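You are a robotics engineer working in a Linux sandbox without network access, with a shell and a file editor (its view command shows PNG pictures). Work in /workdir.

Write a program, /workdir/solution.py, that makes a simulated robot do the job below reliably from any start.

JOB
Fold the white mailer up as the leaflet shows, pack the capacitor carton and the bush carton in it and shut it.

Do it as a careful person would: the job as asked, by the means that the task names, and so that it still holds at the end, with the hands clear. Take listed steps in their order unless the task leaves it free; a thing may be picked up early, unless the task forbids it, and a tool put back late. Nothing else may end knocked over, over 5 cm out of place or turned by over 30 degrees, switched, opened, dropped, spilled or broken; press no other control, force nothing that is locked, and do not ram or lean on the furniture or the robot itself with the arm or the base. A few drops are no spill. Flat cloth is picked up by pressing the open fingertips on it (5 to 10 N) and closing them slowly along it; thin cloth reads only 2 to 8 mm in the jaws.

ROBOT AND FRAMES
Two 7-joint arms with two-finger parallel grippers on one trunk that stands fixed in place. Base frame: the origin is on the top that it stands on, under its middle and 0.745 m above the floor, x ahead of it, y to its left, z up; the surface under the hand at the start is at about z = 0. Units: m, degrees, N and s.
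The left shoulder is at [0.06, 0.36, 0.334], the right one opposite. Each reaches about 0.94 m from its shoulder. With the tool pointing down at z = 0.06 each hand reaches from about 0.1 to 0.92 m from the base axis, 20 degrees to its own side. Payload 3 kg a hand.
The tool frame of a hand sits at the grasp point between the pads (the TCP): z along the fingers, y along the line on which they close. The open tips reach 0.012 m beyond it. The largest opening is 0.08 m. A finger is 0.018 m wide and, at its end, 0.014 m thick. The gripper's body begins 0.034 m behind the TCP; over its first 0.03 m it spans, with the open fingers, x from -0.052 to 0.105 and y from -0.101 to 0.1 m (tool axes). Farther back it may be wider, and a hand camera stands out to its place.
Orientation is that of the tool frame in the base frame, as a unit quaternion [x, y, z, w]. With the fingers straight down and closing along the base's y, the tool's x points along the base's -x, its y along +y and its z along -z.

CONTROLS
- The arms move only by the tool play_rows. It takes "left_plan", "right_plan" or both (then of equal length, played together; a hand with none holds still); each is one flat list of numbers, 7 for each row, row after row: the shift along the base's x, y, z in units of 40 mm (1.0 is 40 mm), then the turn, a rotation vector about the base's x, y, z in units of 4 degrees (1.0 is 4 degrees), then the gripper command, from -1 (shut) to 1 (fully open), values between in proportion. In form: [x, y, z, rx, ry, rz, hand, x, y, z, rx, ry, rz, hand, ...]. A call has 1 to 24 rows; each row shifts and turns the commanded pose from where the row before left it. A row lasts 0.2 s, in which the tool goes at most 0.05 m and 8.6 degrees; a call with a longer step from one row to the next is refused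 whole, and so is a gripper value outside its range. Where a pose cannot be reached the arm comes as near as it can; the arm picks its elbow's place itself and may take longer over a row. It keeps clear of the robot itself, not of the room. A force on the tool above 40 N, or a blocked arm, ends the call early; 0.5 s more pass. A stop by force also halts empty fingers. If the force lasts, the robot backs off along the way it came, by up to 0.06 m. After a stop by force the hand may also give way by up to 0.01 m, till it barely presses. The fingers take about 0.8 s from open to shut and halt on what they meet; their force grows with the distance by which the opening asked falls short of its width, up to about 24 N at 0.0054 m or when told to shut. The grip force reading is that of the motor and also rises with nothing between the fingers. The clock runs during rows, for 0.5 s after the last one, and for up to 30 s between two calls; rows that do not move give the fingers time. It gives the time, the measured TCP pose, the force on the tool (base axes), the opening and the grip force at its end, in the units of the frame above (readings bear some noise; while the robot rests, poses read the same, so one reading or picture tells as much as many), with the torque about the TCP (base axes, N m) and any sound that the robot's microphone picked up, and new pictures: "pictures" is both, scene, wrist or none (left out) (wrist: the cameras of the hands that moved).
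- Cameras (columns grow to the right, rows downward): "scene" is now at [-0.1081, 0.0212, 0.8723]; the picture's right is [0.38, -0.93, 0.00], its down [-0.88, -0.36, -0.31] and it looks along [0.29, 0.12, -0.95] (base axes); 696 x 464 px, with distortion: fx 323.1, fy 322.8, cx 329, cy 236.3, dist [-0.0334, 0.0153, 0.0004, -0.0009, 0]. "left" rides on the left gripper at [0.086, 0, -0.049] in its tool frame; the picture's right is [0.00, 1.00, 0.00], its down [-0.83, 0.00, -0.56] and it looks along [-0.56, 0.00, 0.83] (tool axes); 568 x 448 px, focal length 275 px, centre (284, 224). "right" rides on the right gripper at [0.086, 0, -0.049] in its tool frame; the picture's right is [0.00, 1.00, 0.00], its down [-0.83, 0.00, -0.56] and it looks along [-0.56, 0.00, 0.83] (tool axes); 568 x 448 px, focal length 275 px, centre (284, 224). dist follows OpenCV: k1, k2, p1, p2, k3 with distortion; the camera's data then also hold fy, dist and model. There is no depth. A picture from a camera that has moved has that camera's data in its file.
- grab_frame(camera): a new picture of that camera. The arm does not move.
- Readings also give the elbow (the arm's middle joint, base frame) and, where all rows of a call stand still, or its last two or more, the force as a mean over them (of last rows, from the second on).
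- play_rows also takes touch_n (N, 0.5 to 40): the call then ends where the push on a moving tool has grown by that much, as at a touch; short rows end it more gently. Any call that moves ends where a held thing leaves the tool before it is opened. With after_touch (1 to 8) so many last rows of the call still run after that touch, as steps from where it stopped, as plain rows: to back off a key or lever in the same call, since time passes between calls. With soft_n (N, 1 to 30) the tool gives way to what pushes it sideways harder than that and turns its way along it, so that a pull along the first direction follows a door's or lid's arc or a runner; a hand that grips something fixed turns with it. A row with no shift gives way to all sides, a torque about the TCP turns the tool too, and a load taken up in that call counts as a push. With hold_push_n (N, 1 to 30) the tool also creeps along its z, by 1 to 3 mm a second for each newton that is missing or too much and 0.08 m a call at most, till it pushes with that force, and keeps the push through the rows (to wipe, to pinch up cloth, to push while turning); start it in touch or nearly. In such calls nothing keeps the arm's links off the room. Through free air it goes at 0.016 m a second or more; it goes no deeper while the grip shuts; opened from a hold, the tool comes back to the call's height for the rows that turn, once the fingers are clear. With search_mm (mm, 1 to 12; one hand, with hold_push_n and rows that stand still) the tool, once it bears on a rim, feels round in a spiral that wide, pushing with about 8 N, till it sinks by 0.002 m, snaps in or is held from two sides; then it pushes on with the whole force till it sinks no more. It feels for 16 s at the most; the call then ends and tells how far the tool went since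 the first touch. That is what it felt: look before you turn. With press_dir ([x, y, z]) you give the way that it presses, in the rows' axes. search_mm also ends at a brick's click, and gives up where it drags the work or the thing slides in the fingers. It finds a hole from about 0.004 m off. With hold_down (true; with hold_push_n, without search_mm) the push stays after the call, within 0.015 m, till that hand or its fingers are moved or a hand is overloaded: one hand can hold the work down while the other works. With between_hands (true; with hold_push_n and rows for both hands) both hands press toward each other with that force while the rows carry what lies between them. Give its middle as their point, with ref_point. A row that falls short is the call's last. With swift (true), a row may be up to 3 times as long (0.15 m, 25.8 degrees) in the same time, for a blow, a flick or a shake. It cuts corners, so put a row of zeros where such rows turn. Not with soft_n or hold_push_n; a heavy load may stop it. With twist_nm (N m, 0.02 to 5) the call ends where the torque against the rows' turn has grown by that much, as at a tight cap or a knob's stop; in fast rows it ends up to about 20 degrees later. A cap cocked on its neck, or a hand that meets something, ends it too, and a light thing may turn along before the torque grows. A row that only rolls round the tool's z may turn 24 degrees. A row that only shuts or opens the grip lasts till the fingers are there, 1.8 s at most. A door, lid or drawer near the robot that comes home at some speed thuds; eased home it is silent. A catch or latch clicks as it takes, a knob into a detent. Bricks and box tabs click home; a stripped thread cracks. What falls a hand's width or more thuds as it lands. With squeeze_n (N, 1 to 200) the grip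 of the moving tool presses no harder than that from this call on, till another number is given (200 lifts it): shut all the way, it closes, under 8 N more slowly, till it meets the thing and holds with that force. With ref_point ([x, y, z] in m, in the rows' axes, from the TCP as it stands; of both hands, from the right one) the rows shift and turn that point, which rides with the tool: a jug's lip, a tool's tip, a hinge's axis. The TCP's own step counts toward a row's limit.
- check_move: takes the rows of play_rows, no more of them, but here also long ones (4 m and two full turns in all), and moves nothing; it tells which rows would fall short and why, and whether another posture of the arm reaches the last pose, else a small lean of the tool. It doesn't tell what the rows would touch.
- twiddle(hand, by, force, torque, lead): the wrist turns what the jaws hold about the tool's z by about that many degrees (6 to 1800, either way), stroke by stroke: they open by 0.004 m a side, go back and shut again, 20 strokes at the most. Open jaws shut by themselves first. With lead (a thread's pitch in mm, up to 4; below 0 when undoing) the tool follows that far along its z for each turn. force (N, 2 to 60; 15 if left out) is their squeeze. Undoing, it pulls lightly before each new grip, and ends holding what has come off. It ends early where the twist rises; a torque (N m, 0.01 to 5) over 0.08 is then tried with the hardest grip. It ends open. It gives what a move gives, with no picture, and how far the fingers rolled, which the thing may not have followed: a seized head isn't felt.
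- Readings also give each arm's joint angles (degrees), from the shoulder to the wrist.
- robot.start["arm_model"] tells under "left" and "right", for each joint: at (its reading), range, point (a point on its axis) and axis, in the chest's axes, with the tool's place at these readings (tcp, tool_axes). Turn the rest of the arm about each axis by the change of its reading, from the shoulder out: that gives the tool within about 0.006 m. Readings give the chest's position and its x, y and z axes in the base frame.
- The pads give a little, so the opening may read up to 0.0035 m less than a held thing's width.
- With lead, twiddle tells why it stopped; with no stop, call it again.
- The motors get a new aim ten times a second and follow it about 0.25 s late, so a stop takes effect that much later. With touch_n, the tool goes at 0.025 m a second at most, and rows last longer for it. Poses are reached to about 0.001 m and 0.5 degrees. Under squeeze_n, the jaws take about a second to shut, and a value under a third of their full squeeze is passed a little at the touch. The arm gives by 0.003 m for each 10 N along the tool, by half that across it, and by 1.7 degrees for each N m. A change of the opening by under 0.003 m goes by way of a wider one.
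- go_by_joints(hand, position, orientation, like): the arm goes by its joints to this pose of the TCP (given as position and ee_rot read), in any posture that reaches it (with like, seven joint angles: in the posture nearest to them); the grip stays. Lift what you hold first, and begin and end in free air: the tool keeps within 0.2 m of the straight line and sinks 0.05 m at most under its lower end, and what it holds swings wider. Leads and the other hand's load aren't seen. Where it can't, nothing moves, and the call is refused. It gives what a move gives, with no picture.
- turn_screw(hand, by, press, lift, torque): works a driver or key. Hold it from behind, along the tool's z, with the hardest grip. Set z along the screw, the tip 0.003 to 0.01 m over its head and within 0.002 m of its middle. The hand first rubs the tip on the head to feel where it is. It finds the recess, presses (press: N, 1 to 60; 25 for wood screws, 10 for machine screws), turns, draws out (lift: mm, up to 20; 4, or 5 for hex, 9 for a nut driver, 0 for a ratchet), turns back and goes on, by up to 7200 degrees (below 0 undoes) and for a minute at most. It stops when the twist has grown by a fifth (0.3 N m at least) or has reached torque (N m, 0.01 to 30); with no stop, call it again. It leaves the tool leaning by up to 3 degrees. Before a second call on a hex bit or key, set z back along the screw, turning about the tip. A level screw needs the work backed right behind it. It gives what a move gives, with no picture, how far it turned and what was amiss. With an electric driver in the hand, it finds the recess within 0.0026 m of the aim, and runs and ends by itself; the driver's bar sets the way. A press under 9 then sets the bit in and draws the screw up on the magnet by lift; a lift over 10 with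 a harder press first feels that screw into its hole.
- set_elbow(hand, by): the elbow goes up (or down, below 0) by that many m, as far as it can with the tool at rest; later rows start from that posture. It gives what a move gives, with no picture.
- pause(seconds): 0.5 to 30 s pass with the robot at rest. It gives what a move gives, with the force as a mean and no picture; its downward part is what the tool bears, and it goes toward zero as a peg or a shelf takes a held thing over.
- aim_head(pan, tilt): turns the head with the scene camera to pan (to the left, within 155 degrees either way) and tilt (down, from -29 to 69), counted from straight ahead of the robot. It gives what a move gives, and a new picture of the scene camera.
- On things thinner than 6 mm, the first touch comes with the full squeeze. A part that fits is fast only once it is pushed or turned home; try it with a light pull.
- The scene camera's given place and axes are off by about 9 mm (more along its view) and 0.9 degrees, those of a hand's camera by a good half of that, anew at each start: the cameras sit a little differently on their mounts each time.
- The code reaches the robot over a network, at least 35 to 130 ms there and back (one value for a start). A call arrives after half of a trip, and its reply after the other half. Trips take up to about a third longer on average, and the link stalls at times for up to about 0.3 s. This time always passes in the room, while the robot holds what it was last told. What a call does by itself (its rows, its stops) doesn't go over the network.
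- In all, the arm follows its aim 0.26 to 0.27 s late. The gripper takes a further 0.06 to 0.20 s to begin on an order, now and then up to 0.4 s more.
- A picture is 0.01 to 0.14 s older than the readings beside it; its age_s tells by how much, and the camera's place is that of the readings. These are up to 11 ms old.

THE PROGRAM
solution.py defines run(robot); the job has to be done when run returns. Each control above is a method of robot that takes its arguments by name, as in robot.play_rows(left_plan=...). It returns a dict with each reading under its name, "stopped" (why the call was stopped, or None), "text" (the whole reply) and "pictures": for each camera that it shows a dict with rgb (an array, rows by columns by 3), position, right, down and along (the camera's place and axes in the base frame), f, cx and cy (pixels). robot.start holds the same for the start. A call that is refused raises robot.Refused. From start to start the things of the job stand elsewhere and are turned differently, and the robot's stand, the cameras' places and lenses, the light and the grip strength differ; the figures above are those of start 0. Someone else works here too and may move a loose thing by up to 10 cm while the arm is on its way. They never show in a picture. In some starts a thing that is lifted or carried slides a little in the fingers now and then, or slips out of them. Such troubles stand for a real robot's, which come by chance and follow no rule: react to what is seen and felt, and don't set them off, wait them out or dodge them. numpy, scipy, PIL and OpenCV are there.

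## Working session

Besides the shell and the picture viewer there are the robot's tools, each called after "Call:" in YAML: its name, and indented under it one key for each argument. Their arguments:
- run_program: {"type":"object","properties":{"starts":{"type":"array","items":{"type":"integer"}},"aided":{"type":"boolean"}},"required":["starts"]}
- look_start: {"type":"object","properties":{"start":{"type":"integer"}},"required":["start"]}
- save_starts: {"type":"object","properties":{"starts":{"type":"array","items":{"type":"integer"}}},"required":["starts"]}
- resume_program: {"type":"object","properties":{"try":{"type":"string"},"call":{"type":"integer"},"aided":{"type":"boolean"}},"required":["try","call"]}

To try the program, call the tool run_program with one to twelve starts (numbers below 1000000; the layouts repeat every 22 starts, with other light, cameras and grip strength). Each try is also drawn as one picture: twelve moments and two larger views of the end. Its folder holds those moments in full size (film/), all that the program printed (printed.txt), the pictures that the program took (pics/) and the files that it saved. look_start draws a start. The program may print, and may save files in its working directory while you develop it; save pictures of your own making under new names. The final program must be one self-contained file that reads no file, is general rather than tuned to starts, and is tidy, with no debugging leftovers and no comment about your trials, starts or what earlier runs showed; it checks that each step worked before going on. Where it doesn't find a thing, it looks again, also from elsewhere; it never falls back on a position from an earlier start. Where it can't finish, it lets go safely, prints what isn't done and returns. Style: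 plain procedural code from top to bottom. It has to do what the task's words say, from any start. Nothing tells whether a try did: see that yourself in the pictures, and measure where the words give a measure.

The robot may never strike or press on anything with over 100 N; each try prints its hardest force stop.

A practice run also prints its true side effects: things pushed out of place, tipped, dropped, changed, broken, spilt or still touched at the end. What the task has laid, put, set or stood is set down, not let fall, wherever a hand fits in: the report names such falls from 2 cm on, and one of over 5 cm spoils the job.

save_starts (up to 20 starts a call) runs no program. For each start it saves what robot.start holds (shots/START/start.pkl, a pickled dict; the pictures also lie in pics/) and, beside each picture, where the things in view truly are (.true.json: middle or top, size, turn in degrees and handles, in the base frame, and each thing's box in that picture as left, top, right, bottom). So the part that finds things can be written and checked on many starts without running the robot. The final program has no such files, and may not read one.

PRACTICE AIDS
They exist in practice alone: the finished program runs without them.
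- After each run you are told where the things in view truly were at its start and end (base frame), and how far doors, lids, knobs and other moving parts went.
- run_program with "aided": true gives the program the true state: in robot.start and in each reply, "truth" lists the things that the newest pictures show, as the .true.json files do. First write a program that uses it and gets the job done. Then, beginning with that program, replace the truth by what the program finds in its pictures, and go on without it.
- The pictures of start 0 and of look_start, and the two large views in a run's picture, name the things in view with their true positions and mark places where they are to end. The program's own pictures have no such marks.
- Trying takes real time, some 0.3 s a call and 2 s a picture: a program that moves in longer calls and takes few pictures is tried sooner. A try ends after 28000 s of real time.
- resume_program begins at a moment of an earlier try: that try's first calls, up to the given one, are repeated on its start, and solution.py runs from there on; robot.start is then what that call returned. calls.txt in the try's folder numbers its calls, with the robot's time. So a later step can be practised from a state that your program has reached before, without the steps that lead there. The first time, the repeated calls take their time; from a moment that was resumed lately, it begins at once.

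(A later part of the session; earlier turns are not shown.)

```bash
cd /workdir; cat dev/lib1.py
```

```text
import numpy as np, json, pickle, time
from scipy.spatial.transform import Rotation as Rot
np.set_printoptions(precision=1, suppress=True, linewidth=220)
S = {}
AM = {'left': {'at': [2.14, -30.61, -0.38, 147.1, -0.21, 63.51, 1.91], 'range': [[-164.0, 164.0], [-99.0, 99.0], [-164.0, 164.0], [6.0, 174.0], [-164.0, 164.0], [-33.0, 179.0], [-209.0, 119.0]], 'point': [[0.06, 0.36, 0.0], [0.06, 0.36, 0.0], [-0.1008, 0.366, 0.272], [-0.0298, 0.3639, 0.314], [0.3505, 0.3515, 0.2165], [0.3505, 0.3515, 0.2165], [0.4384, 0.3486, 0.1095]], 'axis': [[0.0, 0.0, -1.0], [0.0373, 0.9993, 0.0], [0.5088, -0.019, -0.8607], [0.0316, 0.9995, -0.0033], [-0.8945, 0.0298, 0.4462], [0.0333, 0.9994, 0.0], [0.0001, 0.0, 1.0]], 'slides': [False, False, False, False, False, False, False], 'tcp': [0.4384, 0.3486, 0.0095], 'tool_axes': [[-1.0, 0.0001, 0.0001], [0.0001, 1.0, 0.0], [-0.0001, 0.0, -1.0]]}, 'right': {'at': [34.18, 1.69, 4.97, 120.91, -0.18, 57.41, 39.24], 'range': [[-164.0, 164.0], [-99.0, 99.0], [-164.0, 164.0], [6.0, 174.0], [-164.0, 164.0], [-33.0, 179.0], [-209.0, 119.0]], 'point': [[0.06, -0.36, 0.0], [0.06, -0.36, 0.0], [0.0677, -0.3548, 0.3159], [0.1316, -0.3027, 0.3135], [0.4168, -0.0701, 0.1762], [0.4168, -0.0701, 0.1762], [0.4849, -0.0144, 0.0692]], 'axis': [[0.0, 0.0, 1.0], [-0.5618, 0.8273, 0.0], [0.0243, 0.0165, 0.9996], [-0.6314, 0.7755, 0.0025], [0.6525, 0.533, -0.5386], [-0.6326, 0.7745, 0.0], [0.0001, 0.0, -1.0]], 'slides': [False, False, False, False, False, False, False], 'tcp': [0.4849, -0.0144, -0.0308], 'tool_axes': [[-1.0, -0.0001, -0.0001], [-0.0001, 1.0, 0.0], [0.0001, 0.0, -1.0]]}}
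HANDS = ('left', 'right')
SIDE = {'left': 1, 'right': -1}
TIP = 12.3
class Stop(Exception): pass
def run(robot):
    begin(robot)
    try: main()
    except Stop: pass
def sind(a): return np.sin(np.radians(a))
def cosd(a): return np.cos(np.radians(a))
def wrap(a): return (a+180) % 360-180
def Rz(a): return Rot.from_euler('z', a, degrees=True).as_matrix()
def axes(q): return Rot.from_rotvec([-q[5], q[4], 0], degrees=True).as_matrix()@Rz(q[3])@np.diag([1., -1, -1])
def tcp(q): return (np.asarray(q[:3])-axes(q)[:, 2]*TIP)/1000
def measured(h, near=None):
    r = S['r']; R = Rot.from_quat(r[h+'_ee_rot']).as_matrix(); up = -R[:, 2]
    lean = up[:2]/max(np.hypot(*up[:2]), 1e-9)*np.degrees(np.arctan2(np.hypot(*up[:2]), up[2]))
    x = Rot.from_rotvec([lean[1], -lean[0], 0], degrees=True).apply(R[:, 0])
    near = S['c'][h][3] if near is None else near
    return np.r_[np.array(r[h+'_position'])*1000+R[:, 2]*TIP, near+wrap(np.degrees(np.arctan2(x[1], x[0]))-near), lean, r[h+'_width']*1000]
def begin(robot):
    S['robot'] = robot; S['T'] = {}; S['swing'] = {h: -15 for h in HANDS}; S['model'] = robot.start.get('arm_model', AM)
    note(robot.start); S['r'] = robot.pause(seconds=0.5); note(S['r']); S['c'] = {}
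    for h in HANDS:
        j = S['r'][h+'_joint angles']
        S['c'][h] = measured(h, SIDE[h]*(180-j[0]-j[2]+j[4]+j[6]))
        if S['r'][h+'_finger_force'] > 4: S['c'][h][6] = 0
    locate()
def note(r):
    S['seen'] = set()
    for t in r.get('truth', []):
        n = t['name'].replace('white mailer ', ''); o = S['T'].get(n, t); S['T'][n] = t; S['seen'].add(n)
        if 'now' not in t and 'centre' in t and n != 'white mailer' and np.linalg.norm(np.subtract(o['centre'], t['centre'])) > .003: print('   MOVED', n, o['centre'], t['centre'])
def locate():
    t = S['T']['white mailer']; S['box'] = np.array([t['centre'][0]*1000, t['centre'][1]*1000, wrap(t['yaw']-90)]); return S['box']
NAMES = [('F', 'front wall'), ('B', 'back wall'), ('lid', 'lid'), ('tuck', 'tuck flap'), ('|+ fe', 'right front ear'), ('be', 'right back ear'), ('o', 'right outer wall'), ('t', 'right wall top'), ('i', 'right inner wall'), ('w', 'right lid wing'),
         ('|- fe', 'left front ear'), ('be', 'left back ear'), ('o', 'left outer wall'), ('t', 'left wall top'), ('i', 'left inner wall'), ('w', 'left lid wing')]
def angles():
    T = S['T']; m = T['white mailer']; out = []
    for a, n in NAMES:
        if n in S['seen'] and abs(T[n]['now']) > 0.6: out.append(f"{a}={T[n]['now']:.0f}")
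        elif a[0] == '|': out.append(a[:2])
    return ' '.join(out)+f" @{np.array(m['centre'])*1000} {wrap(m['yaw']-90):.0f} tilt {m.get('tilt')}"+('' if 'white mailer' in S['seen'] else '?')
def B(x, y, z, az, lx=0, ly=0, gap=0, by=(0, 0, 0)):
    """hand pose in the base frame that puts the tool point `by` (from the fingertip centre, tool axes) at a box point"""
    bx, by_, yaw = S['box']; R = Rz(yaw)
    q = np.r_[R@[x, y, z]+[bx, by_, 0], az+yaw, (R@[lx, ly, 0])[:2], gap]
    q[:3] -= axes(q)@by
    return q
def inbox(q):
    bx, by, yaw = S['box']; R = Rz(-yaw)
    return np.r_[R@(q[:3]-[bx, by, 0]), q[3]-yaw, (R@[q[4], q[5], 0])[:2], q[6]]
def rows(h, way, step=30, turn=7):
    q = S['c'][h]; out = []
    for w in way:
        w = np.asarray(w, float)
        ang = np.hypot(w[3]-q[3], np.hypot(*(w-q)[4:6]))
        n = int(max(1, np.ceil(np.linalg.norm(tcp(w)-tcp(q))*1000/step-1e-6), np.ceil(ang/turn)))
        out += [q+(w-q)*k/n for k in range(1, n+1)]; q = w
    return out
def play0(paths, rest=0, **kw):
    n = max(len(v) for v in paths.values())+rest
    paths = {h: list(v)+[v[-1]]*(n-len(v)) for h, v in paths.items()}
    size = int(np.ceil(n/np.ceil(n/24)))
    for i in range(0, n, size):
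        plans = {}
        for h, v in paths.items():
            flat = []
            for q in v[i:i+size]:
                q0 = S['c'][h]
                flat += [*((tcp(q)-tcp(q0))/0.04), *(Rot.from_matrix(axes(q)@axes(q0).T).as_rotvec(degrees=True)/4), np.clip(q[6]/40-1, -1, 1)]
                S['c'][h] = np.array(q)
            plans[h+'_plan'] = [float(x) for x in flat]
        S['r'] = S['robot'].play_rows(**plans, **kw); note(S['r'])
        open('texts.txt','a').write(S['r']['text']+'\n====\n')
        odd = [l for l in S['r']['text'].split('\n') if any(w in l for w in ('short', 'sound', 'leant', 'click', 'heard', 'stopped'))]
        odd = [l[:200] for l in odd if 'as much as was asked' not in l]
        if odd: print('   !!', odd)
        if S['r']['stopped'] or 'out of reach' in S['r']['text']:
            if 'out of reach' in S['r']['text'] or 'blocked' in S['r']['text']:
                for h in paths: show(h, f"ABORT at {measured(h)}", True)
                raise Stop
            for h in paths: S['c'][h][:6] = measured(h)[:6]
            return False
    for h in paths:
        e = measured(h)[:3]-S['c'][h][:3]
        if np.linalg.norm(e) > 5+np.linalg.norm(force(h))/1.5: print('   resync', h, e); S['c'][h][:3] += e
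    return True
def go(h, *way, step=30, turn=7, rest=0, **kw): return play({h: rows(h, way, step, turn)}, rest, **kw)
def up(q, z):
    q = np.array(q); q[2] = z; return q
def alter(h, **kw):
    q = S['c'][h].copy()
    for k, v in kw.items(): q[['x', 'y', 'z', 'az', 'lx', 'ly', 'gap'].index(k)] = v
    return q
def joints(h, q, like=None):
    kw = {} if like is None else {'like': [float(v) for v in like]}
    S['r'] = S['robot'].go_by_joints(hand=h, position=[float(v) for v in tcp(q)], orientation=[float(v) for v in Rot.from_matrix(axes(q)).as_quat()], **kw); note(S['r'])
    S['c'][h][:6] = q[:6]
    if S['r']['stopped']: print('   !!', S['r']['stopped']); S['c'][h][:6] = measured(h)[:6]
def grab(h):
    r = S['robot'].grab_frame(camera=h); note(r); return r
def force(h): return Rz(-S['box'][2])@np.array(S['r'].get(h+'_mean force', S['r'][h+'_ft_force']))
def show(h, tag='', J=False):
    m = measured(h)
    print(tag, h[0], inbox(m)[:3], 'e', (inbox(m)-inbox(S['c'][h]))[:3], 'F', force(h), f'w{m[6]:.0f}', angles(), *(['J', np.round(S['r'][h+'_joint angles']).astype(int)] if J else []))
def chain(h, j):
    m = S['model'][h]; A = np.array(m['axis']); P = np.array(m['point']); R = np.eye(3); t = np.array(S['r']['chest position'], float)
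    for i, Q in enumerate(Rot.from_rotvec(A*np.subtract(j, m['at'])[:, None], degrees=True).as_matrix()):
        p = P[i].copy(); P[i] = R@p+t; A[i] = R@A[i]; R = R@Q; t = P[i]-R@p
    return R@m['tcp']+t, R@np.array(m['tool_axes']).T, P, A
def forward(h, j): return chain(h, j)[:2]
def jacobian(p, P, A): return np.vstack([np.cross(A, p-P).T, .3*A.T])
def solve(h, q, j):
    j = np.array(j, float)
    for k in range(30):
        p, R, P, A = chain(h, j); e = np.r_[tcp(q)-p, .3*Rot.from_matrix(axes(q)@R.T).as_rotvec()]
        if np.linalg.norm(e) < 2e-4: break
        d = np.degrees(np.linalg.lstsq(jacobian(p, P, A), e, rcond=1e-3)[0]); j += d*min(1, 12/np.abs(d).max())
    return j
def strain(h, j): return np.array([j[4]-S['swing'][h], .5*j[2], 2*max(abs(j[2])-60, 0), 12*max(j[3]-172, 0), 4*max(-29-j[5], 0)])
def eased(h, q, j, steps=4):
    j = np.array(j, float)
    for k in range(steps):
        p, R, P, A = chain(h, j); e = np.degrees(np.r_[tcp(q)-p, .3*Rot.from_matrix(axes(q)@R.T).as_rotvec()]); s = strain(h, j)
        G = np.array([strain(h, j+u)-s for u in np.eye(7)]).T
        d = np.linalg.lstsq(np.vstack([1000*jacobian(p, P, A), G, .5*np.eye(7)]), np.r_[1000*e, -s, np.zeros(7)], rcond=None)[0]; j += d*min(1, 12/np.abs(d).max())
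    return solve(h, q, j)
def hop(h, q, to):
    j = np.array(S['r'][h+'_joint angles']); q0 = S['c'][h].copy(); n = int(np.abs(to-j).max()/30)+1
    for t in np.arange(1, n+1)/n: joints(h, q0+(q-q0)*t, solve(h, q0+(q-q0)*t, j+(to-j)*t))
def settle(h):
    q = S['c'][h].copy(); hop(h, q, eased(h, q, S['r'][h+'_joint angles'], 20))
def play(paths, rest=0, guard=True, **kw):
    n = max(len(v) for v in paths.values()); paths = {h: list(v)+[v[-1]]*(n-len(v)) for h, v in paths.items()}
    free = {h: S['r'][h+'_joint angles'] for h in paths}; best = dict(free)
    for i in range(n if guard else 0):
        free = {h: solve(h, v[i], free[h]) for h, v in paths.items()}; best = {h: eased(h, v[i], best[h]) for h, v in paths.items()}
        bad = [h for h in paths if np.linalg.norm(strain(h, free[h])) > max(35, 18+np.linalg.norm(strain(h, best[h])))]
        if bad:
            if i and not play0({h: v[:i] for h, v in paths.items()}, **kw): return False
            for h in bad:
                if len(paths) == 1: hop(h, paths[h][i], best[h])
                else: settle(h)
            if i == 0 and len(paths) > 1: return play0({h: v[:1] for h, v in paths.items()}, **kw) and (n == 1 or play({h: v[1:] for h, v in paths.items()}, rest, **kw))
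            return play({h: v[min(i+(len(paths) == 1), n-1):] for h, v in paths.items()}, rest, i < n-1, **kw)
    return play0(paths, rest, **kw)
def posture(h, j, az):
    p, R = forward(h, j)
    S['r'] = S['robot'].go_by_joints(hand=h, position=[float(v) for v in p], orientation=[float(v) for v in Rot.from_matrix(R).as_quat()], like=[float(v) for v in j]); note(S['r'])
    if S['r']['stopped']: print('   !!', S['r']['stopped'])
    S['c'][h][:6] = measured(h, az)[:6]
def fly(h, q):
    q = np.array(q, float); s = SIDE[h]
    j1 = -s*np.degrees(np.arctan2(q[1]-360*s, q[0]-60))
    joints(h, q, eased(h, q, solve(h, q, [j1, 10, 0, 140, 0, 30, s*q[3]-180+j1]), 25))
def can(h, *way):
    q0 = S['c'][h]; flat = []
    for q in way:
        q = np.array(q, float)
        flat += [*((tcp(q)-tcp(q0))/0.04), *(Rot.from_matrix(axes(q)@axes(q0).T).as_rotvec(degrees=True)/4), np.clip(q[6]/40-1, -1, 1)]; q0 = q
    t = S['robot'].check_move(**{h+'_plan': [float(v) for v in flat]})['text']; S['why'] = t
    return 'short by' not in t
def limit(f, good, bad, n=6):
    for k in range(n):
        m = (good+bad)/2
        if f(m): good = m
        else: bad = m
    return round(good)
```

```bash
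cd /workdir; for f in s1 s2 t1 t2 t3; do echo "#### $f"; cat dev/$f.py; done
```

```text
#### s1
def slot(s, f, z, gap): return B(0, 81*s, z, 90*f, ly=-35*f, gap=gap, by=(-9,0,0))
def place(goals, s=1, f=1):
    h='left'; locate()
    go(h, slot(s,f,120,41)); go(h, slot(s,f,7,41), step=20); go(h, slot(s,f,-0.5,41), step=1.5, rest=1); go(h, slot(s,f,-0.5,0), rest=3, squeeze_n=200); show(h,'slot',True)
    way=[]
    for g in goals:
        b0=S['box'].copy(); d=np.array(g)-b0; n=int(max(np.hypot(*d[:2])/12, abs(d[2])/4))+1
        for k in range(1,n+1): S['box']=b0+d*k/n; way.append(slot(s,f,0.3,0))
    go(h,*way,rest=2); show(h,'placed',True)
    go(h, slot(s,f,0.3,41), rest=1); go(h, slot(s,f,8,41), step=3); go(h, slot(s,f,60,41)); locate()
#### s2
def lift(h, hinge, out, L, top, over=4, step=5, z0=-0.3, az=None, stops=(), lean=0, leave=True, side=-4):
    e=np.array([cosd(out),sind(out)]); az=out if az is None else az; s=np.sign(cosd(az-out))
    def P(a,r,z=z0): return B(*(np.array(hinge)+r*cosd(a)*e),z+0.98+r*sind(a),az,*(lean*a/top*e+side*np.array([-e[1],e[0]])),gap=0,by=(-9*s,0,0))
    go(h,P(0,L+4,70)); go(h,P(0,L+4,6)); go(h,P(0,L+4,0.2),step=1.2,rest=1); go(h,P(0,L,0.2),P(0,L-over),step=1.2,rest=1); show(h,'push',True)
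    a=0
    for b in (*stops,top):
        go(h,*[P(l,L-over) for l in np.linspace(a,b,int(np.ceil((b-a)/step))+1)[1:]]); show(h,b); a=b
    if leave: go(h,P(top,L+15),step=5,rest=1); show(h,'rest')
def wall(a,gap,y=26,r=18,az=90): return B(52.5+r*cosd(a),y,1.5+r*sind(a),az,lx=90-a,gap=gap)
def carry(h,f,goals):
    way=[]
    for g in goals:
        b0=S['box'].copy(); d=np.array(g)-b0; n=int(max(np.hypot(*d[:2])/15, abs(d[2])/5))+1
        for k in range(1,n+1): S['box']=b0+d*k/n; way.append(f())
    go(h,*way,rest=1)
LOW=[340,-220,100,-180,0,0,80]
PARK={'right':[480,-380,330,-180,0,0,80],'left':[480,300,330,90,0,0,80]}
def front():
    A,H='left','right'
    fly(H,[330,-60,200,-160,0,0,80]); go(H, B(-32,0,60,-180,gap=80), B(-32,0,7,-180,-4,gap=80)); go(H,B(-32,0,2,-180,-4,gap=80), B(-31,-1.5,-6,-180,-4,gap=80), step=1.2, rest=2); show(H,'hold',True)
    fly(A,[390,50,200,21,0,0,0])
    lift(A,(52.5,26),0,58.5,75,over=6,lean=8)
    go(A,[400,120,200,21,0,0,80])
    go(H,B(-32,0,20,-180,gap=80),step=5); go(H,B(0,0,80,-180,gap=80),[290,-140,100,-170,0,0,80],LOW)
def front2():
    A,H='left','right'
    locate()
    fly(A,B(90,26,130,90,gap=80)); go(A,B(70,26,60,90,gap=80),B(70,26,11,90,gap=80))
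    go(A,B(64,26,13,90,gap=30),wall(90,0,r=18),step=2.5,rest=2); show(A,'grip')
    go(A,*[wall(b,0,r=20) for b in (100,110,122)],rest=1); show(A,120,True)
    go(A,*[wall(b,0,r=20) for b in (115,105)]); show(A,'back')
    carry(A,lambda:wall(105,0,r=21),[(240,-125,0),(285,-140,0)]); show(A,'carry',True)
    go(A,wall(102,80,r=21),rest=2); go(A,wall(102,80,r=110)); locate(); show(A,'free')
def hold(h,x,y,az,gap=80,z=-5,lx=0,ly=0,by=(0,0,0)):
    P=lambda z:B(x,y,z,az,lx,ly,gap,by)
    go(h,P(110),P(8)); go(h,P(z),step=1.2,rest=2); show(h,'hold',True)
def unhold(h,z=100):
    go(h,alter(h,z=S['c'][h][2]+15),step=4); go(h,alter(h,z=z))
def tilt(a,lam,gap=0,y=60,r=20): return B(-52.5+105*cosd(a)-r*sind(lam),y,1.5+105*sind(a)+r*cosd(lam),90,lx=-lam,gap=gap)
def front2():
    A,H='left','right'
    locate()
    fly(A,B(90,60,130,90,gap=80)); go(A,B(70,60,60,90,gap=80),B(70,60,11,90,gap=80))
    go(A,B(64,60,13,90,gap=30),tilt(0,0,r=18),step=2.5,rest=2); show(A,'grip')
    go(A,tilt(0,10,r=19)); carry(A,lambda:tilt(0,10,r=19),[(245,-70,0)]); show(A,'carry',True); locate()
    P=lambda z:B(-88,-20,z,-180,-4,gap=80)
    go(H,[260,-155,70,-180,0,0,80],[220,-150,40,-180,0,0,80],[165,-120,20,-180,0,0,80],P(8)); go(H,P(-3),step=1.2,rest=2); show(H,'hold',True)
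    for a0,a1 in ((0,20),(20,45),(45,65),(65,30)):
        go(A,*[tilt(a,10-a/6.5) for a in np.linspace(a0,a1,6)[1:]],rest=1); show(A,a1); print(force(H))
    go(H,P(15),step=4); grab('scene'); raise Stop
    carry(A,lambda:tilt(30,5),[(255,-135,0)]); go(A,*[tilt(a,5) for a in (20,10,0)]); show(A,'down',True)
#### t1
def front():
    A,H='left','right'
    go(A,up(S['c'][A],150)); fly(A,[400,60,220,20,0,0,0])
    P=lambda z,x=-38:B(x,28,z,-180,4,gap=80)
    fly(H,[330,-90,170,-180,0,0,80]); go(H,[250,-100,90,-180,0,0,80],P(40),P(7)); go(H,P(2),P(-6,-37),step=1.2,rest=2,guard=False); show(H,'hold',True); locate()
    go(A,B(130,28,130,0))
    lift(A,(52.5,28),0,58.5,70,over=6,lean=8)
    def Q(a,r=48,off=0): return B(52.5+r*cosd(a)+(1.5+off)*sind(a),28,1.5+r*sind(a)-(1.5+off)*cosd(a),0,np.interp(a,[50,100,130],[0,30,42]),0,0,by=(-9,0,0))
    go(A,B(125,28,60,0),B(120,28,20,0)); 
    go(A,*[Q(a,off=o) for a,o in ((45,8),(60,6),(75,5),(90,4))],step=8); show(A,90)
    for a in (105,120,130): go(A,Q(a,off=1),step=6,rest=1); show(A,a)
    S['robot'].pause(seconds=25); go(A,Q(105,off=1),Q(80,off=5),B(120,28,70,0,10),step=10); show(A,'rest')
    go(A,[400,60,220,20,0,0,0])
def shove(goal):
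    H='right'
    go(H,B(-38,28,6,-180,4,gap=80),step=4); show(H,'unloaded'); go(H,B(30,0,6,-180,0,gap=80)); show(H,'near'); P=lambda:B(42.5,0,5,-180,0,gap=80); go(H,P(),step=2); show(H,'at')
    way=[]; b0=S['box'].copy(); d=np.array(goal)-b0
    for k in range(1,21): S['box']=b0+d*k/20; way.append(P())
    go(H,*way,rest=1); show(H,'shoved',True); locate()
def press(H,x,y,az,z0=9):
    P=lambda z:B(x,y,z,az,4*cosd(az),4*sind(az),80)
    go(H,alter(H,z=max(z0,S['c'][H][2])),step=4); go(H,P(z0)); go(H,P(9)); go(H,P(-6),step=1.2,rest=2,guard=False); show(H,'hold'); locate()
def press(H,x,y,az,z0=9,z=-5):
    P=lambda z:B(x,y,z,az,4*cosd(az),4*sind(az),80)
    go(H,alter(H,z=max(z0,S['c'][H][2])),step=4); go(H,P(z0)); go(H,P(9)); go(H,P(z),step=1.2,rest=2,guard=False); show(H,'hold',True); locate()
def flip(dx=84,dy=-15):
    h,H='left','right'; y=20
    P=lambda z,x=-66:B(x,y,z,-180,4,gap=80)
    go(H,alter(H,z=S['c'][H][2]+15),step=4); go(H,P(9)); go(H,P(-4),step=1.2,rest=2,guard=False); show(H,'hold',True); locate()
    def Q(a,r,d=0): return B(-52.5+r*cosd(a),y,1.7+r*sind(a)-d,0,np.interp(a,[10,47],[0,24]),-4,0,by=(-9,0,0))
    go(h,Q(0,130,-20),Q(0,125,-4)); go(h,Q(0,110),step=4); go(h,Q(0,102),step=1.2,rest=1); show(h,'push',True)
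    go(h,*[Q(a,np.interp(a,[20,47],[102,105])) for a in np.linspace(0,47,20)[1:]],rest=1); show(h,47)
    go(h,Q(35,106),Q(22,106),Q(20,106)+[10,0,0,0,0,0,0],step=10); show(h,'eased'); go(h,alter(h,z=140),[290,80,170,20,0,0,80])
    go(H,P(5.5),step=3); go(H,B(30,0,5.5,-180,gap=80),step=10); R=lambda:B(42.5,0,5.5,-180,gap=80); go(H,R(),step=3); show(H,'rocked',True)
    carry(H,R,[(294,-106,0)]); go(H,B(20,0,5.5,-180,gap=80)); show(H,'shoved',True); locate()
    go(H,B(10,-126,14,-160,gap=80)); show(H,'pre',True)
    S['swing'][H]=-60; settle(H); show(H,'swivel',True)
    press(H,28,-124,-160)
#### t2
def back():
    h,H='left','right'
    def P(a,az,lean,y=125.5,d=14,off=0,gap=80,out=0):
        r=133+(125.5-y)*0.35
        return B(-52.5-r*cosd(a),y,1.5+r*sind(a),az,-lean*sind(az),lean*cosd(az)+out,gap,by=(0,-gap/2+off,-d))
    S['swing'][h]=0; fly(h,[190,0,150,15,0,0,80]); go(h,P(14,12,19,d=-30,off=15),P(14,12,19,d=18,off=10)); show(h,'down',True)
    go(h,P(14,16,19,d=18,off=1),P(23,20,20,d=15),P(32,25,20,d=12),step=10,rest=1); show(h,32,True)
    go(h,P(34,45,14),P(36,68,8),P(40,68,8,y=105),step=10,rest=1); show(h,40,True)
    f=lambda a,v:np.interp(a,[40,75,92],v)
    go(h,*[P(a,f(a,[68,85,90]),f(a,[8,5,-5]),f(a,[105,108,114]),d=f(a,[14,18,22]),out=f(a,[0,8,20])) for a in np.linspace(40,92,12)],step=14,rest=1); show(h,92,True)
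    go(h,*[wgrip(92,g) for g in (70,60,50,40,30,20,10,0)],rest=2); show(h,'grip')
def wgrip(a,gap=0,d=22,c=0,dz=0): return turned(B(-52.5,114,138.5,90,0,20,gap,by=(0,(c-1)*gap/2,-d)),(-52.5,0,1.5),[0,1,0],a-90)+[0,0,dz,0,0,0,0]
def over(goal=(238,-90,0)):
    h,H='left','right'
    go(H,alter(H,z=12),step=5); go(H,B(30,-128,20,-160,gap=80)); S['swing'][H]=-15; settle(H); go(H,B(34,-130,45,-165,gap=80),B(40,-135,72,-170,gap=80),B(65,-160,85,-175,gap=80),[390,-300,130,-180,0,0,80]); show(H,'away',True)
    go(h,wgrip(92,dz=70)); carry(h,lambda:wgrip(92,dz=70),[goal]); show(h,'carried',True)
    go(h,wgrip(105,dz=55),wgrip(115,dz=35),wgrip(125,dz=15),wgrip(135),step=12,rest=1); show(h,134,True); S['robot'].pause(seconds=25)
    go(h,wgrip(120),wgrip(105),wgrip(94),step=15,rest=1); go(h,wgrip(94,80,c=1),rest=2); show(h,'open')
    go(h,alter(h,y=S['c'][h][1]+32,ly=6,lx=0),B(60,140,150,60,gap=80),[340,110,170,20,0,0,80]); show(h,'free',True); locate()
#### t3
def M(s,x,y,z,az=0,lx=0,ly=0,gap=0,by=(0,0,0)): return B(x,s*y,z,s*az,lx,s*ly,gap,by=(by[0],s*by[1],by[2]))
def HW(s): return ('right','left')[::s]
def fgrip(s,gap=0,a=89,r=24,out=8): return M(s,52.5+r*cosd(a),-68,1.5+r*sind(a),-90,90-a,-out,gap)
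def take(s):
    H,h=HW(s)
    go(H,fgrip(s,50,78,r=100),fgrip(s,50,78,r=70)); go(H,fgrip(s,50,80),fgrip(s,0,80),step=15,rest=3); go(H,fgrip(s)); show(H,'took',True)
def IF(s): return lambda x,y,z,az=0,lx=0,ly=0,gap=80:M(s,x,y,z,az,lx,ly,gap,by=(0,gap/2+7,0))
def fear(s):
    H,h=HW(s); P=IF(s)
    go(h,P(72,124,80,15,-4),P(72,124,30,15,-4)); go(h,P(50,126,27,10,-2),P(28,112,27),P(18,88,27),P(22,68,27),step=10,rest=1); show(h,'fe',True)
    go(h,P(18,100,27),P(18,125,50),P(18,130,80)); show(h,'rest')
def bear(s,way=None):
    H,h=HW(s); P=IF(s)
    way=way or [(-45,124,28,35,18,15),(-27,116,28,0,16,12),(-20,92,30,-20,15,7),(-27,60,31,-25,15,7)]
    go(h,P(-40,165,70,60,12,22),P(-95,160,28,60,12,22),P(-95,124,28,60,12,22)); show(h,'behind',True)
    go(h,P(-70,124,28,60,12,22),*[P(*w) for w in way],step=10,rest=1); show(h,'be',True); draw('be')
    go(h,P(-20,100,31,*way[-1][3:]),P(-15,125,55,-10,10,5),P(0,130,90)); show(h,'rest')
def draw(*a,**k): pass
def pose(p,R,near,gap):
    u=-R[:,2]; lean=u[:2]/max(np.hypot(*u[:2]),1e-9)*np.degrees(np.arctan2(np.hypot(*u[:2]),u[2]))
    x=Rot.from_rotvec([lean[1],-lean[0],0],degrees=True).apply(R[:,0])
    return np.r_[p,near+wrap(np.degrees(np.arctan2(x[1],x[0]))-near),lean,gap]
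def turned(q,at,axis,a):
    R=Rot.from_rotvec(Rz(S['box'][2])@axis*a,degrees=True).as_matrix(); c=B(*at,0)[:3]
    return pose(c+R@(q[:3]-c),R@axes(q),q[3],q[6])
def strip(s,T=14):
    H,h=HW(s)
    G=lambda t:turned(fgrip(s),(0,-210*s,0),[s,0,0],t)
    def P(t,a,d=14,off=0,ly=0,gap=80): return M(s,25,-210+298*cosd(t)+123*cosd(a)+off,1.5+298*sind(t)+123*sind(a),0,0,ly,gap,by=(0,-gap/2,-d))
    go(h,M(s,30,200,230,gap=80)); go(H,*[G(t) for t in np.linspace(0,T,6)],rest=1); show(H,'rolled',True)
    go(h,P(T,T,-30,12,8),P(T,T,24,12,8)); show(h,'by',True); draw('by')
    go(h,P(T,T,22,2,8),P(T,T+8,18,0,8),P(T,35,14,0,8),step=10,rest=1); show(h,35)
    K=np.linspace(0,1,12); play({H:[G(T*(1-k)) for k in K],h:[P(T*(1-k),35+25*k,ly=8*(1-k)) for k in K]},1); show(h,60,True); draw('60')
    go(h,P(0,70,gap=50),P(0,80,gap=36),P(0,86,gap=36),step=12,rest=1); show(h,86,True)
    go(h,*[P(0,a,gap=36) for a in (70,55,40)],P(0,38,10,5,gap=36),P(0,38,-25,10,gap=36),step=20); show(h,'rest')
def roll(s,g=36):
    H,h=HW(s)
    P=lambda y,z,gap=g,ly=0:M(s,np.interp(y,[80,170],[-12,30]),y,z,0,0,ly,gap,by=(0,gap/2+14,0))
    A=lambda a,off=0:P(88+122*cosd(a)+off,122*sind(a)-9)
    go(h,P(185,100),P(206,85),A(32,12),*[A(a) for a in range(40,91,10)],step=15); show(h,90)
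    go(h,P(75,105),P(60,92),step=8,rest=1); show(h,'a'); draw('a',((0,8),(35,35)))
    go(h,P(48,76),P(42,60),step=8,rest=1); show(h,'b',True); draw('b',((0,8),(35,35)))
    go(h,P(41,40),step=6,rest=1); show(h,'c')
    go(h,P(41,20),step=6,rest=1); show(h,'d'); draw('d',((0,8),(35,35)))
    go(h,*[P(91-k-14,20,k) for k in range(g,0,-5)],P(70.5,20,0),rest=3); show(h,'pinch'); draw('pinch',((0,8),(35,35)))
def bear(s,way=None):
    H,h=HW(s); P=lambda x,y,z,az,lx,ly,gap:M(s,x,y,z,az,lx,ly,gap,by=(0,-gap/2,0))
    way=way or [(-45,121,27,45,14,14,80),(-27,108,27,25,14,12,60),(-21,88,27,5,12,12,36),(-23,66,27,-5,10,14,24)]
    go(h,P(-50,150,75,60,10,10,80),P(-82,146,27,60,12,20,80),P(-82,120,27,60,12,20,80)); show(h,'behind',True)
    go(h,P(-66,121,27,60,12,20,80),*[P(*w) for w in way],step=10,rest=1); show(h,'be',True); draw('be')
    go(h,P(-21,90,27,0,10,10,50),P(-15,125,27,5,10,0,80),P(0,130,80,0,0,0,80)); show(h,'rest')
```

```bash
cd /workdir; cat dev/sim.py; cat dev/vis.py; cat dev/mont.py
```

```text
"""local stand-in: blank + two floating hands"""
import re, numpy as np, mujoco, cv2, pickle, kin
from scipy.spatial.transform import Rotation as Rot
from scipy.spatial import ConvexHull
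def prism(p,z0=-1.5,z1=1.5): return [(x,y,z) for x,y in p for z in (z0,z1)]
def rect(x0,x1,y0,y1): return [(x0,y0),(x1,y0),(x1,y1),(x0,y1)]
PAN=[('white mailer',None,None,None,0,[rect(-52.5,52.5,-79,79)]+[rect(a,b,79*s,83*s) for s in (1,-1) for a,b in ((-52.5,-38.2),(-16.7,16.7),(38.2,52.5))]+[rect(-52.5,52.5,83*s,88*s) for s in (1,-1)]),
 ('front wall','white mailer',(52.5,0),(0,-1),170,[rect(52.5,111,-85,85)]),('back wall','white mailer',(-52.5,0),(0,1),170,[rect(-111.5,-52.5,-85,85)]),
 ('lid','back wall',(-111.5,0),(0,1),154,[rect(-212.5,-111.5,-77,77)]),
 ('tuck flap','lid',(-212.5,0),(0,1),144,[[(x,y*s) for s in (1,-1) for x,y in ((-212.5,72),(-241,72),(-252,69),(-260,61),(-263,50))]])]
for s,n in ((1,'right'),(-1,'left')):
    for f,m in ((1,'front'),(-1,'back')):
        PAN.append((f'{n} {m} ear',m+' wall',(0,85*s),(s,0),53,[[(v*f,u*s) for u,v in ((85,55.5),(129,55.5),(132.5,59),(132.5,93),(108,107.5),(85,109))]]))
    PAN+=[(n+' outer wall','white mailer',(0,88*s),(s,0),107,[rect(-53.6,53.6,88*s,147.5*s)]),(n+' wall top',n+' outer wall',(0,147.5*s),(s,0),100,[rect(-50,50,147.5*s,154*s)]),
      (n+' inner wall',n+' wall top',(0,154*s),(s,0),99,[[(49.5,154*s),(47,209.5*s),(-47,209.5*s),(-49.5,154*s)],rect(18.5,36.5,209.5*s,212*s),rect(-36.5,-18.5,209.5*s,212*s)]),
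      (n+' lid wing','lid',(0,77*s),(s,0),90,[[(-v,u*s) for u,v in ((77,113.5),(90,117.5),(105,129),(115,141),(125.5,156),(125.5,187),(77,204))]])]
def blk(x0,x1,y0,y1,h0,h1): return prism(rect(x0,x1,y0,y1),-h0,-h1)
cam=[tuple(np.array([86,0,-61.3])+a*np.array([-.83,0,-.56])+[0,b,0]+c*np.array([-.56,0,.83])) for a in (-21,21) for b in (-21,21) for c in (-20,4)]
HAND={'body':blk(-20,20,-100,100,46,47)+blk(-30,30,-100,100,85,112),'block':blk(-52,-30,-17,17,56,98),'cam':cam,'arm':blk(20,95,-15,15,85,108),'wrist':prism([(44*np.cos(a),44*np.sin(a)) for a in np.arange(12)*np.pi/6],-112,-260)}
FING=lambda s:{'tip':blk(-9,9,0,14*s,0,18),'fin':blk(-8.5,8.5,2*s,13.5*s,17,18)+blk(-10,10,2*s,24*s,32,50)}
def build():
    A=[];M={}
    def g(n,v,ex=''):
        M[n]=V=np.array(v,float)
        if len(V)==8 and all(len(set(V[:,i]))==2 for i in range(3)): return f'<geom name="{n}" type="box" pos="{" ".join(map(str,V.mean(0)/1000))}" size="{" ".join(map(str,np.ptp(V,axis=0)/2000))}" {ex}/>'
        A.append(f'<mesh name="{n}" vertex="{" ".join(f"{c/1000:.5f}" for p in v for c in p)}"/>'); return f'<geom name="{n}" type="mesh" mesh="{n}" {ex}/>'
    def body(P):
        n,par,pos,ax,L,ps=P
        j='<freejoint/>' if par is None else f'<joint name="{n}" pos="{pos[0]/1000} {pos[1]/1000} 0" axis="{ax[0]} {ax[1]} 0" damping="{L*2e-5}" armature="2e-5" frictionloss="{L*0.85e-3*0.1}" solimpfriction="0.999 0.9999 0.001"/>'
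        return f'<body name="{n}">{j}'+''.join(g(f'{n}#{i}',prism(p),'density="180" conaffinity="3"') for i,p in enumerate(ps))+''.join(body(Q) for Q in PAN if Q[1]==n)+'</body>'
    W=body(PAN[0]);E=''
    for h in ('left','right'):
        W+=f'<body name="{h}" gravcomp="1" pos="1 0 1"><freejoint name="{h}"/><inertial pos="0 0 0" mass="1" diaginertia=".01 .01 .01"/>'+''.join(g(f'{h[0].upper()}.{k}',v) for k,v in HAND.items())
        for s in '+-': W+=f'<body name="{h}{s}" gravcomp="1"><joint name="{h}{s}" type="slide" axis="0 {s}1 0" range="0 .04" damping="300"/><inertial pos="0 0 0" mass=".1" diaginertia=".0001 .0001 .0001"/>'+''.join(g(f'{h[0].upper()}.{k}{s}',v) for k,v in FING(int(s+'1')).items())+'</body>'
        W+=f'</body><body name="{h}5" mocap="true" pos="1 1 2"><geom name="{h[0].upper()}.bulge" size=".052" contype="2" conaffinity="0"/>'
        W+='</body>'; E+=f'<joint joint1="{h}+" joint2="{h}-"/>'
    x=f'<mujoco><compiler angle="radian"/><option timestep="0.002" integrator="implicitfast" cone="elliptic" impratio="50" noslip_iterations="4"><flag multiccd="enable"/></option><default><geom friction="0.35" solref="0.006 1" solimp="0.97 0.995 0.001"/></default><asset>{"".join(A)}</asset><worldbody><geom name="table" type="plane" size="2 2 .1"/>{W}</worldbody><equality>{E}</equality></mujoco>'
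    return mujoco.MjModel.from_xml_string(x),M
class Sim:
    class Refused(Exception): pass
    hide='tip./(front$|floor|.outer|.inner|.wing)|ear/.(outer|walltop|inner)'
    def __init__(s,box=(240,0,0),peaks={},hands=None):
        s.m,s.M=build(); s.d=d=mujoco.MjData(s.m); s.c={}; s.con={}; s.views=[]; s.sq={'left':24,'right':24}; s.j={'left':[0,0,0,130,0,50,-90],'right':[0,0,0,130,0,50,0]}; s.warn={}
        d.qpos[:3]=box[0]/1000,box[1]/1000,.0015; d.qpos[3:7]=np.roll(Rot.from_euler('z',box[2],degrees=True).as_quat(),1)
        s.J=[s.m.joint(P[0]) for P in PAN[1:]]; s.qa=np.array([j.qposadr[0] for j in s.J]); s.ji=np.array([j.id for j in s.J]); s.My=np.array([P[4]*0.78e-3 for P in PAN[1:]])
        s.peak=np.radians([peaks.get(P[0],10) for P in PAN[1:]]); s.crease(); d.qpos[s.qa]=s.m.qpos_spring[s.qa]
        for h,y in (('left',.3),('right',-.38)): s.put(h,np.array([.48,y,.34]),Rot.from_euler('z',90 if y>0 else -180,degrees=True).as_matrix()@np.diag([1.,-1,-1]),.08)
        s.start=s.reply()
    def save(s,f): pickle.dump((s.d.qpos,s.peak,s.c,s.j),open(f'/tmp/{f}.pk','wb'))
    def load(s,f): s.d.qpos[:],s.peak,s.c,s.j=pickle.load(open(f'/tmp/{f}.pk','rb')); s.crease(); mujoco.mj_forward(s.m,s.d); s.start=s.reply(); return s
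    def arm(s,h,p,R):
        s.j[h],e,P=kin.ik(h,p,R,s.j[h]); j=s.j[h]; W=lambda k,v:s.warn.__setitem__(k,max(v,s.warn.get(k,0))); t=h[0].upper()
        if e>1e-3: W(t+'-SHORT',e*1000)
        if j[3]>172.5: W(t+'j4',j[3])
        if j[5]<-27: W(t+'j6-',-j[5])
        if abs(j[4])>75: W(t+'j5',abs(j[4]))
        if P[3][0]<0: W(t+'elbowback',-P[3][0]*1000)
        s.d.mocap_pos[int(h=='right')]=P[4]+kin.fk(h,np.radians(j))[3][5]*(.08 if h=='right' else -.08)
    def gaps(s):
        G={t:[s.m.geom(f'{t}.{k}').id for k in ('body','block','cam','wrist','bulge','fin+','fin-')] for t in 'LR'}
        d,a,b=min((mujoco.mj_geomDistance(s.m,s.d,a,b,.04,None),a,b) for a in G['L'] for b in G['R'])
        if 0!=d<min(.03,s.warn.get('gap',(1,))[0]): s.warn['gap']=(d,s.m.geom(a).name+s.m.geom(b).name)
    def put(s,h,p,R,g):
        s.arm(h,p,R)
        s.c[h]=[p,R,g]; s.d.joint(h).qpos[:]=np.r_[p+R[:,2]*.0123,np.roll(Rot.from_matrix(R).as_quat(),1)]
        for k in '+-': s.d.joint(h+k).qpos=g/2
        mujoco.mj_forward(s.m,s.d)
    def crease(s):
        s.peak=np.maximum(s.peak,s.d.qpos[s.qa]); rest=0.56*(s.peak-0.1745); s.m.qpos_spring[s.qa]=rest; s.m.jnt_stiffness[s.ji]=s.My/(s.peak-rest)
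    def run(s,to,n=100):
        d=s.d; m=s.m; a={h:list(v) for h,v in s.c.items()}; s.c.update(to); H=[]; e=np.zeros(3); f6=np.zeros(6)
        m0=d.mocap_pos.copy()
        for h in to: s.arm(h,*to[h][:2])
        m1=d.mocap_pos.copy(); s.gaps()
        for h in a:
            t=np.arange(1,n+1)[:,None]/n; R=Rot.from_rotvec(t*Rot.from_matrix(s.c[h][1]@a[h][1].T).as_rotvec())*Rot.from_matrix(a[h][1])
            H.append((m.joint(h).qposadr[0],m.joint(h).dofadr[0],a[h][0]+t*(s.c[h][0]-a[h][0])+R.apply([0,0,.0123]),np.ascontiguousarray(np.roll(R.as_quat(),1,1)),a[h][2]+t[:,0]*(s.c[h][2]-a[h][2]),s.sq[h]))
        for k in range(n):
            for q,v,P,Q,G,sq in H:
                d.qfrc_applied[v:v+3]=2700*(P[k]-d.qpos[q:q+3])-100*d.qvel[v:v+3]; mujoco.mju_subQuat(e,Q[k],d.qpos[q+3:q+7]); d.qfrc_applied[v+3:v+6]=34*e-1.1*d.qvel[v+3:v+6]
                d.qfrc_applied[v+6:v+8]=.75*min(max(4400*(G[k]-(G[k]<1e-4)*.005-d.qpos[q+7]-d.qpos[q+8]),-sq),24)
            d.mocap_pos[:]=m0+(m1-m0)*(k+1)/n; mujoco.mj_step(m,d)
            if k%5==0:
                s.crease()
                for i in range(d.ncon):
                    n1,n2=sorted(m.geom(g).name.split('#')[0] for g in d.contact[i].geom)
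                    if n1[1]=='.' or 'table' not in (n1,n2):
                        mujoco.mj_contactForce(m,d,i,f6); s.con[n1,n2]=max(s.con.get((n1,n2),0),f6[0])
    def reply(s):
        d=s.d; r={'text':'','stopped':None,'chest position':[0,0,.334]}
        for h in s.c:
            b=d.body(h); R=b.xmat.reshape(3,3); p=b.xpos-R[:,2]*.0123; az=np.degrees(np.arctan2(R[1,0],R[0,0])); sg=1 if h=='left' else -1; az=(sg*az+110)%360-110
            r.update({h+'_position':p,h+'_ee_rot':Rot.from_matrix(R).as_quat(),h+'_width':float(d.joint(h+'+').qpos[0]+d.joint(h+'-').qpos[0]),h+'_ft_force':2700*(p-s.c[h][0]),h+'_joint angles':s.j[h],h+'_finger_force':20*(s.c[h][2]<1e-4)})
        R=d.body('white mailer').xmat.reshape(3,3)
        r['truth']=[{'name':'white mailer','centre':d.qpos[:3].copy(),'yaw':90+np.degrees(np.arctan2(R[1,0],R[0,0])),'tilt':round(np.degrees(np.arccos(min(R[2,2],1))))}]+[{'name':j.name,'now':np.degrees(d.qpos[j.qposadr[0]])} for j in s.J]
        return r
    def play_rows(s,left_plan=None,right_plan=None,squeeze_n=None,**kw):
        pl={h:np.reshape(v,(-1,7)) for h,v in (('left',left_plan),('right',right_plan)) if v}
        if squeeze_n:
            for h in pl: s.sq[h]=min(squeeze_n,24)
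        for i in range(len(next(iter(pl.values())))):
            s.run({h:[s.c[h][0]+v[i,:3]*.04,Rot.from_rotvec(v[i,3:6]*4,degrees=True).as_matrix()@s.c[h][1],(v[i,6]+1)*.04] for h,v in pl.items()})
        s.run({},200); return s.reply()
    def go_by_joints(s,hand,position,orientation,like=None): 
        s.j[hand]=like or s.j[hand]; p,R=np.array(position),Rot.from_quat(orientation).as_matrix()
        if np.linalg.norm(p-s.c[hand][0])<.04: s.run({hand:[p,R,s.c[hand][2]]}); s.warn['~'+hand[0]]=s.warn.get('~'+hand[0],0)+1
        else: s.put(hand,p,R,s.c[hand][2])
        return s.reply()
    def pause(s,seconds): s.run({},100); return s.reply()
    def grab_frame(s,camera): return s.reply()
    def contacts(s):
        ab=lambda n:n if n[1]=='.' else n.replace('right ','+').replace('left ','-').replace(' wall','').replace('white mailer','floor').replace('lid wing','wing').replace(' ','')
        o=' '.join(f'{ab(a)}/{ab(b)}:{f:.1f}' for (a,b),f in sorted(s.con.items()) if f>.15 and (a[:2]!=b[:2] or a[1]!='.') and not re.search(s.hide,ab(a)+'/'+ab(b))); s.con={}; o+=''.join(f' !{k}'+(f'{v[0]*1000:.0f}{v[1]}' if k=='gap' else f':{v:.0f}') for k,v in s.warn.items()); s.warn={}; return o
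    def draw(s,tag='',views=((0,8),(90,8),(35,35)),size=320,sc=1.0,at=(0,0,60)):
        out=[]; c=s.d.qpos[:3]*1000+at
        for az,el in views:
            V=Rot.from_euler('zy',[-az,el],degrees=True).as_matrix(); im=np.full((size,size,3),255,np.uint8); zb=np.full((size,size),-1e9); yy,xx=np.mgrid[:size,:size]
            for n,v in s.M.items():
                b=s.d.body(s.m.geom(n).bodyid[0]); p=(v@b.xmat.reshape(3,3).T+b.xpos*1000-c)@V.T*sc; p=np.c_[size/2+p[:,1],size/2-p[:,2],p[:,0]]; H=ConvexHull(p)
                col=np.array((255,150,90) if n[:2]=='L.' else (110,110,255) if n[:2]=='R.' else (90,220,120) if 'ear' in n else (60,220,240) if 'wing' in n or 'tuck' in n else (240,170,240) if 'inner' in n else (220,220,220))
                for t,e in zip(H.simplices,H.equations):
                    if e[2]<1e-3: continue
                    mk=np.zeros((size,size),np.uint8); cv2.fillConvexPoly(mk,np.round(p[t,:2]).astype(np.int32),1); z=np.clip(-(e[0]*xx+e[1]*yy+e[3])/e[2],p[t,2].min(),p[t,2].max()); mk=(mk>0)&(z>zb); zb[mk]=z[mk]; im[mk]=col*(.62+.38*(e[:3]@[.4,-.7,.59]))
            cv2.putText(im,f'{tag} az{az}',(3,12),0,.4,(0,0,0)); out.append(im)
        s.views.append(np.vstack(out))
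    def write(s,f='/tmp/v.png'): n=min(len(v) for v in s.views); cv2.imwrite(f,np.hstack([v[:n] for v in s.views[-5:]]))
import numpy as np, json, cv2
from PIL import Image
from scipy.spatial.transform import Rotation as Rot
def load(f):
    c=json.load(open(f.replace('.png','.json'))); c={k:(np.array(v) if isinstance(v,list) else v) for k,v in c.items()}
    c['rgb']=np.array(Image.open(f).convert('RGB')); return c
def project(c,P):
    d=P-c['position']; z=d@c['along']; x=d@c['right']/z; y=d@c['down']/z
    if 'dist' in c:
        k1,k2,p1,p2,k3=c['dist']; r=x*x+y*y; s=1+k1*r+k2*r*r+k3*r**3
        x,y=x*s+2*p1*x*y+p2*(r+2*x*x), y*s+p1*(r+2*y*y)+2*p2*x*y
    return np.stack([np.where(z>0,c['cx']+c['f']*x,-99), c['cy']+c.get('fy',c['f'])*y],-1)
def rect(c,o,ex,ey,xr,yr,res,grid=0.01,off=0.5):
    xs=np.arange(xr[0],xr[1],res); ys=np.arange(yr[1],yr[0],-res)
    P=np.asarray(o)+xs[None,:,None]*np.asarray(ex)+ys[:,None,None]*np.asarray(ey)
    uv=(project(c,P)-off).astype(np.float32)
    im=cv2.remap(c['rgb'],uv[...,0],uv[...,1],cv2.INTER_CUBIC)
    if grid:
        ov=im.copy()
        for k in range(int(np.ceil(xr[0]/grid)),int(xr[1]/grid)+1):
            X=int(round((k*grid-xr[0])/res)); cv2.line(ov,(X,0),(X,len(ys)),(0,90,255),1)
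            if k%2==0: cv2.putText(im,f'{k*grid*1000:.0f}',(X+1,12),0,0.4,(255,0,0)); cv2.putText(ov,f'{k*grid*1000:.0f}',(X+1,12),0,0.4,(255,0,0))
        for k in range(int(np.ceil(yr[0]/grid)),int(yr[1]/grid)+1):
            Y=int(round((yr[1]-k*grid)/res)); cv2.line(ov,(0,Y),(len(xs),Y),(0,90,255),1)
            if k%2==0: cv2.putText(im,f'{k*grid*1000:.0f}',(1,Y-1),0,0.4,(255,0,0)); cv2.putText(ov,f'{k*grid*1000:.0f}',(1,Y-1),0,0.4,(255,0,0))
        im=cv2.addWeighted(im,0.72,ov,0.28,0)
    return im
import sys, glob
from PIL import Image, ImageDraw
out=sys.argv[1]; cols=int(sys.argv[2]); sc=float(sys.argv[3]); fs=sys.argv[4:]
ims=[Image.open(f).convert('RGB') for f in fs]
ims=[im.resize((int(im.width*sc),int(im.height*sc)),Image.LANCZOS) for im in ims]
w=max(i.width for i in ims); h=max(i.height for i in ims)
W=Image.new('RGB',(w*cols,h*((len(ims)+cols-1)//cols)))
for j,(im,f) in enumerate(zip(ims,fs)):
    ImageDraw.Draw(im).text((3,3),f.split('/')[-1],fill=(255,0,0))
    W.paste(im,((j%cols)*w,(j//cols)*h))
W.save(out)
```

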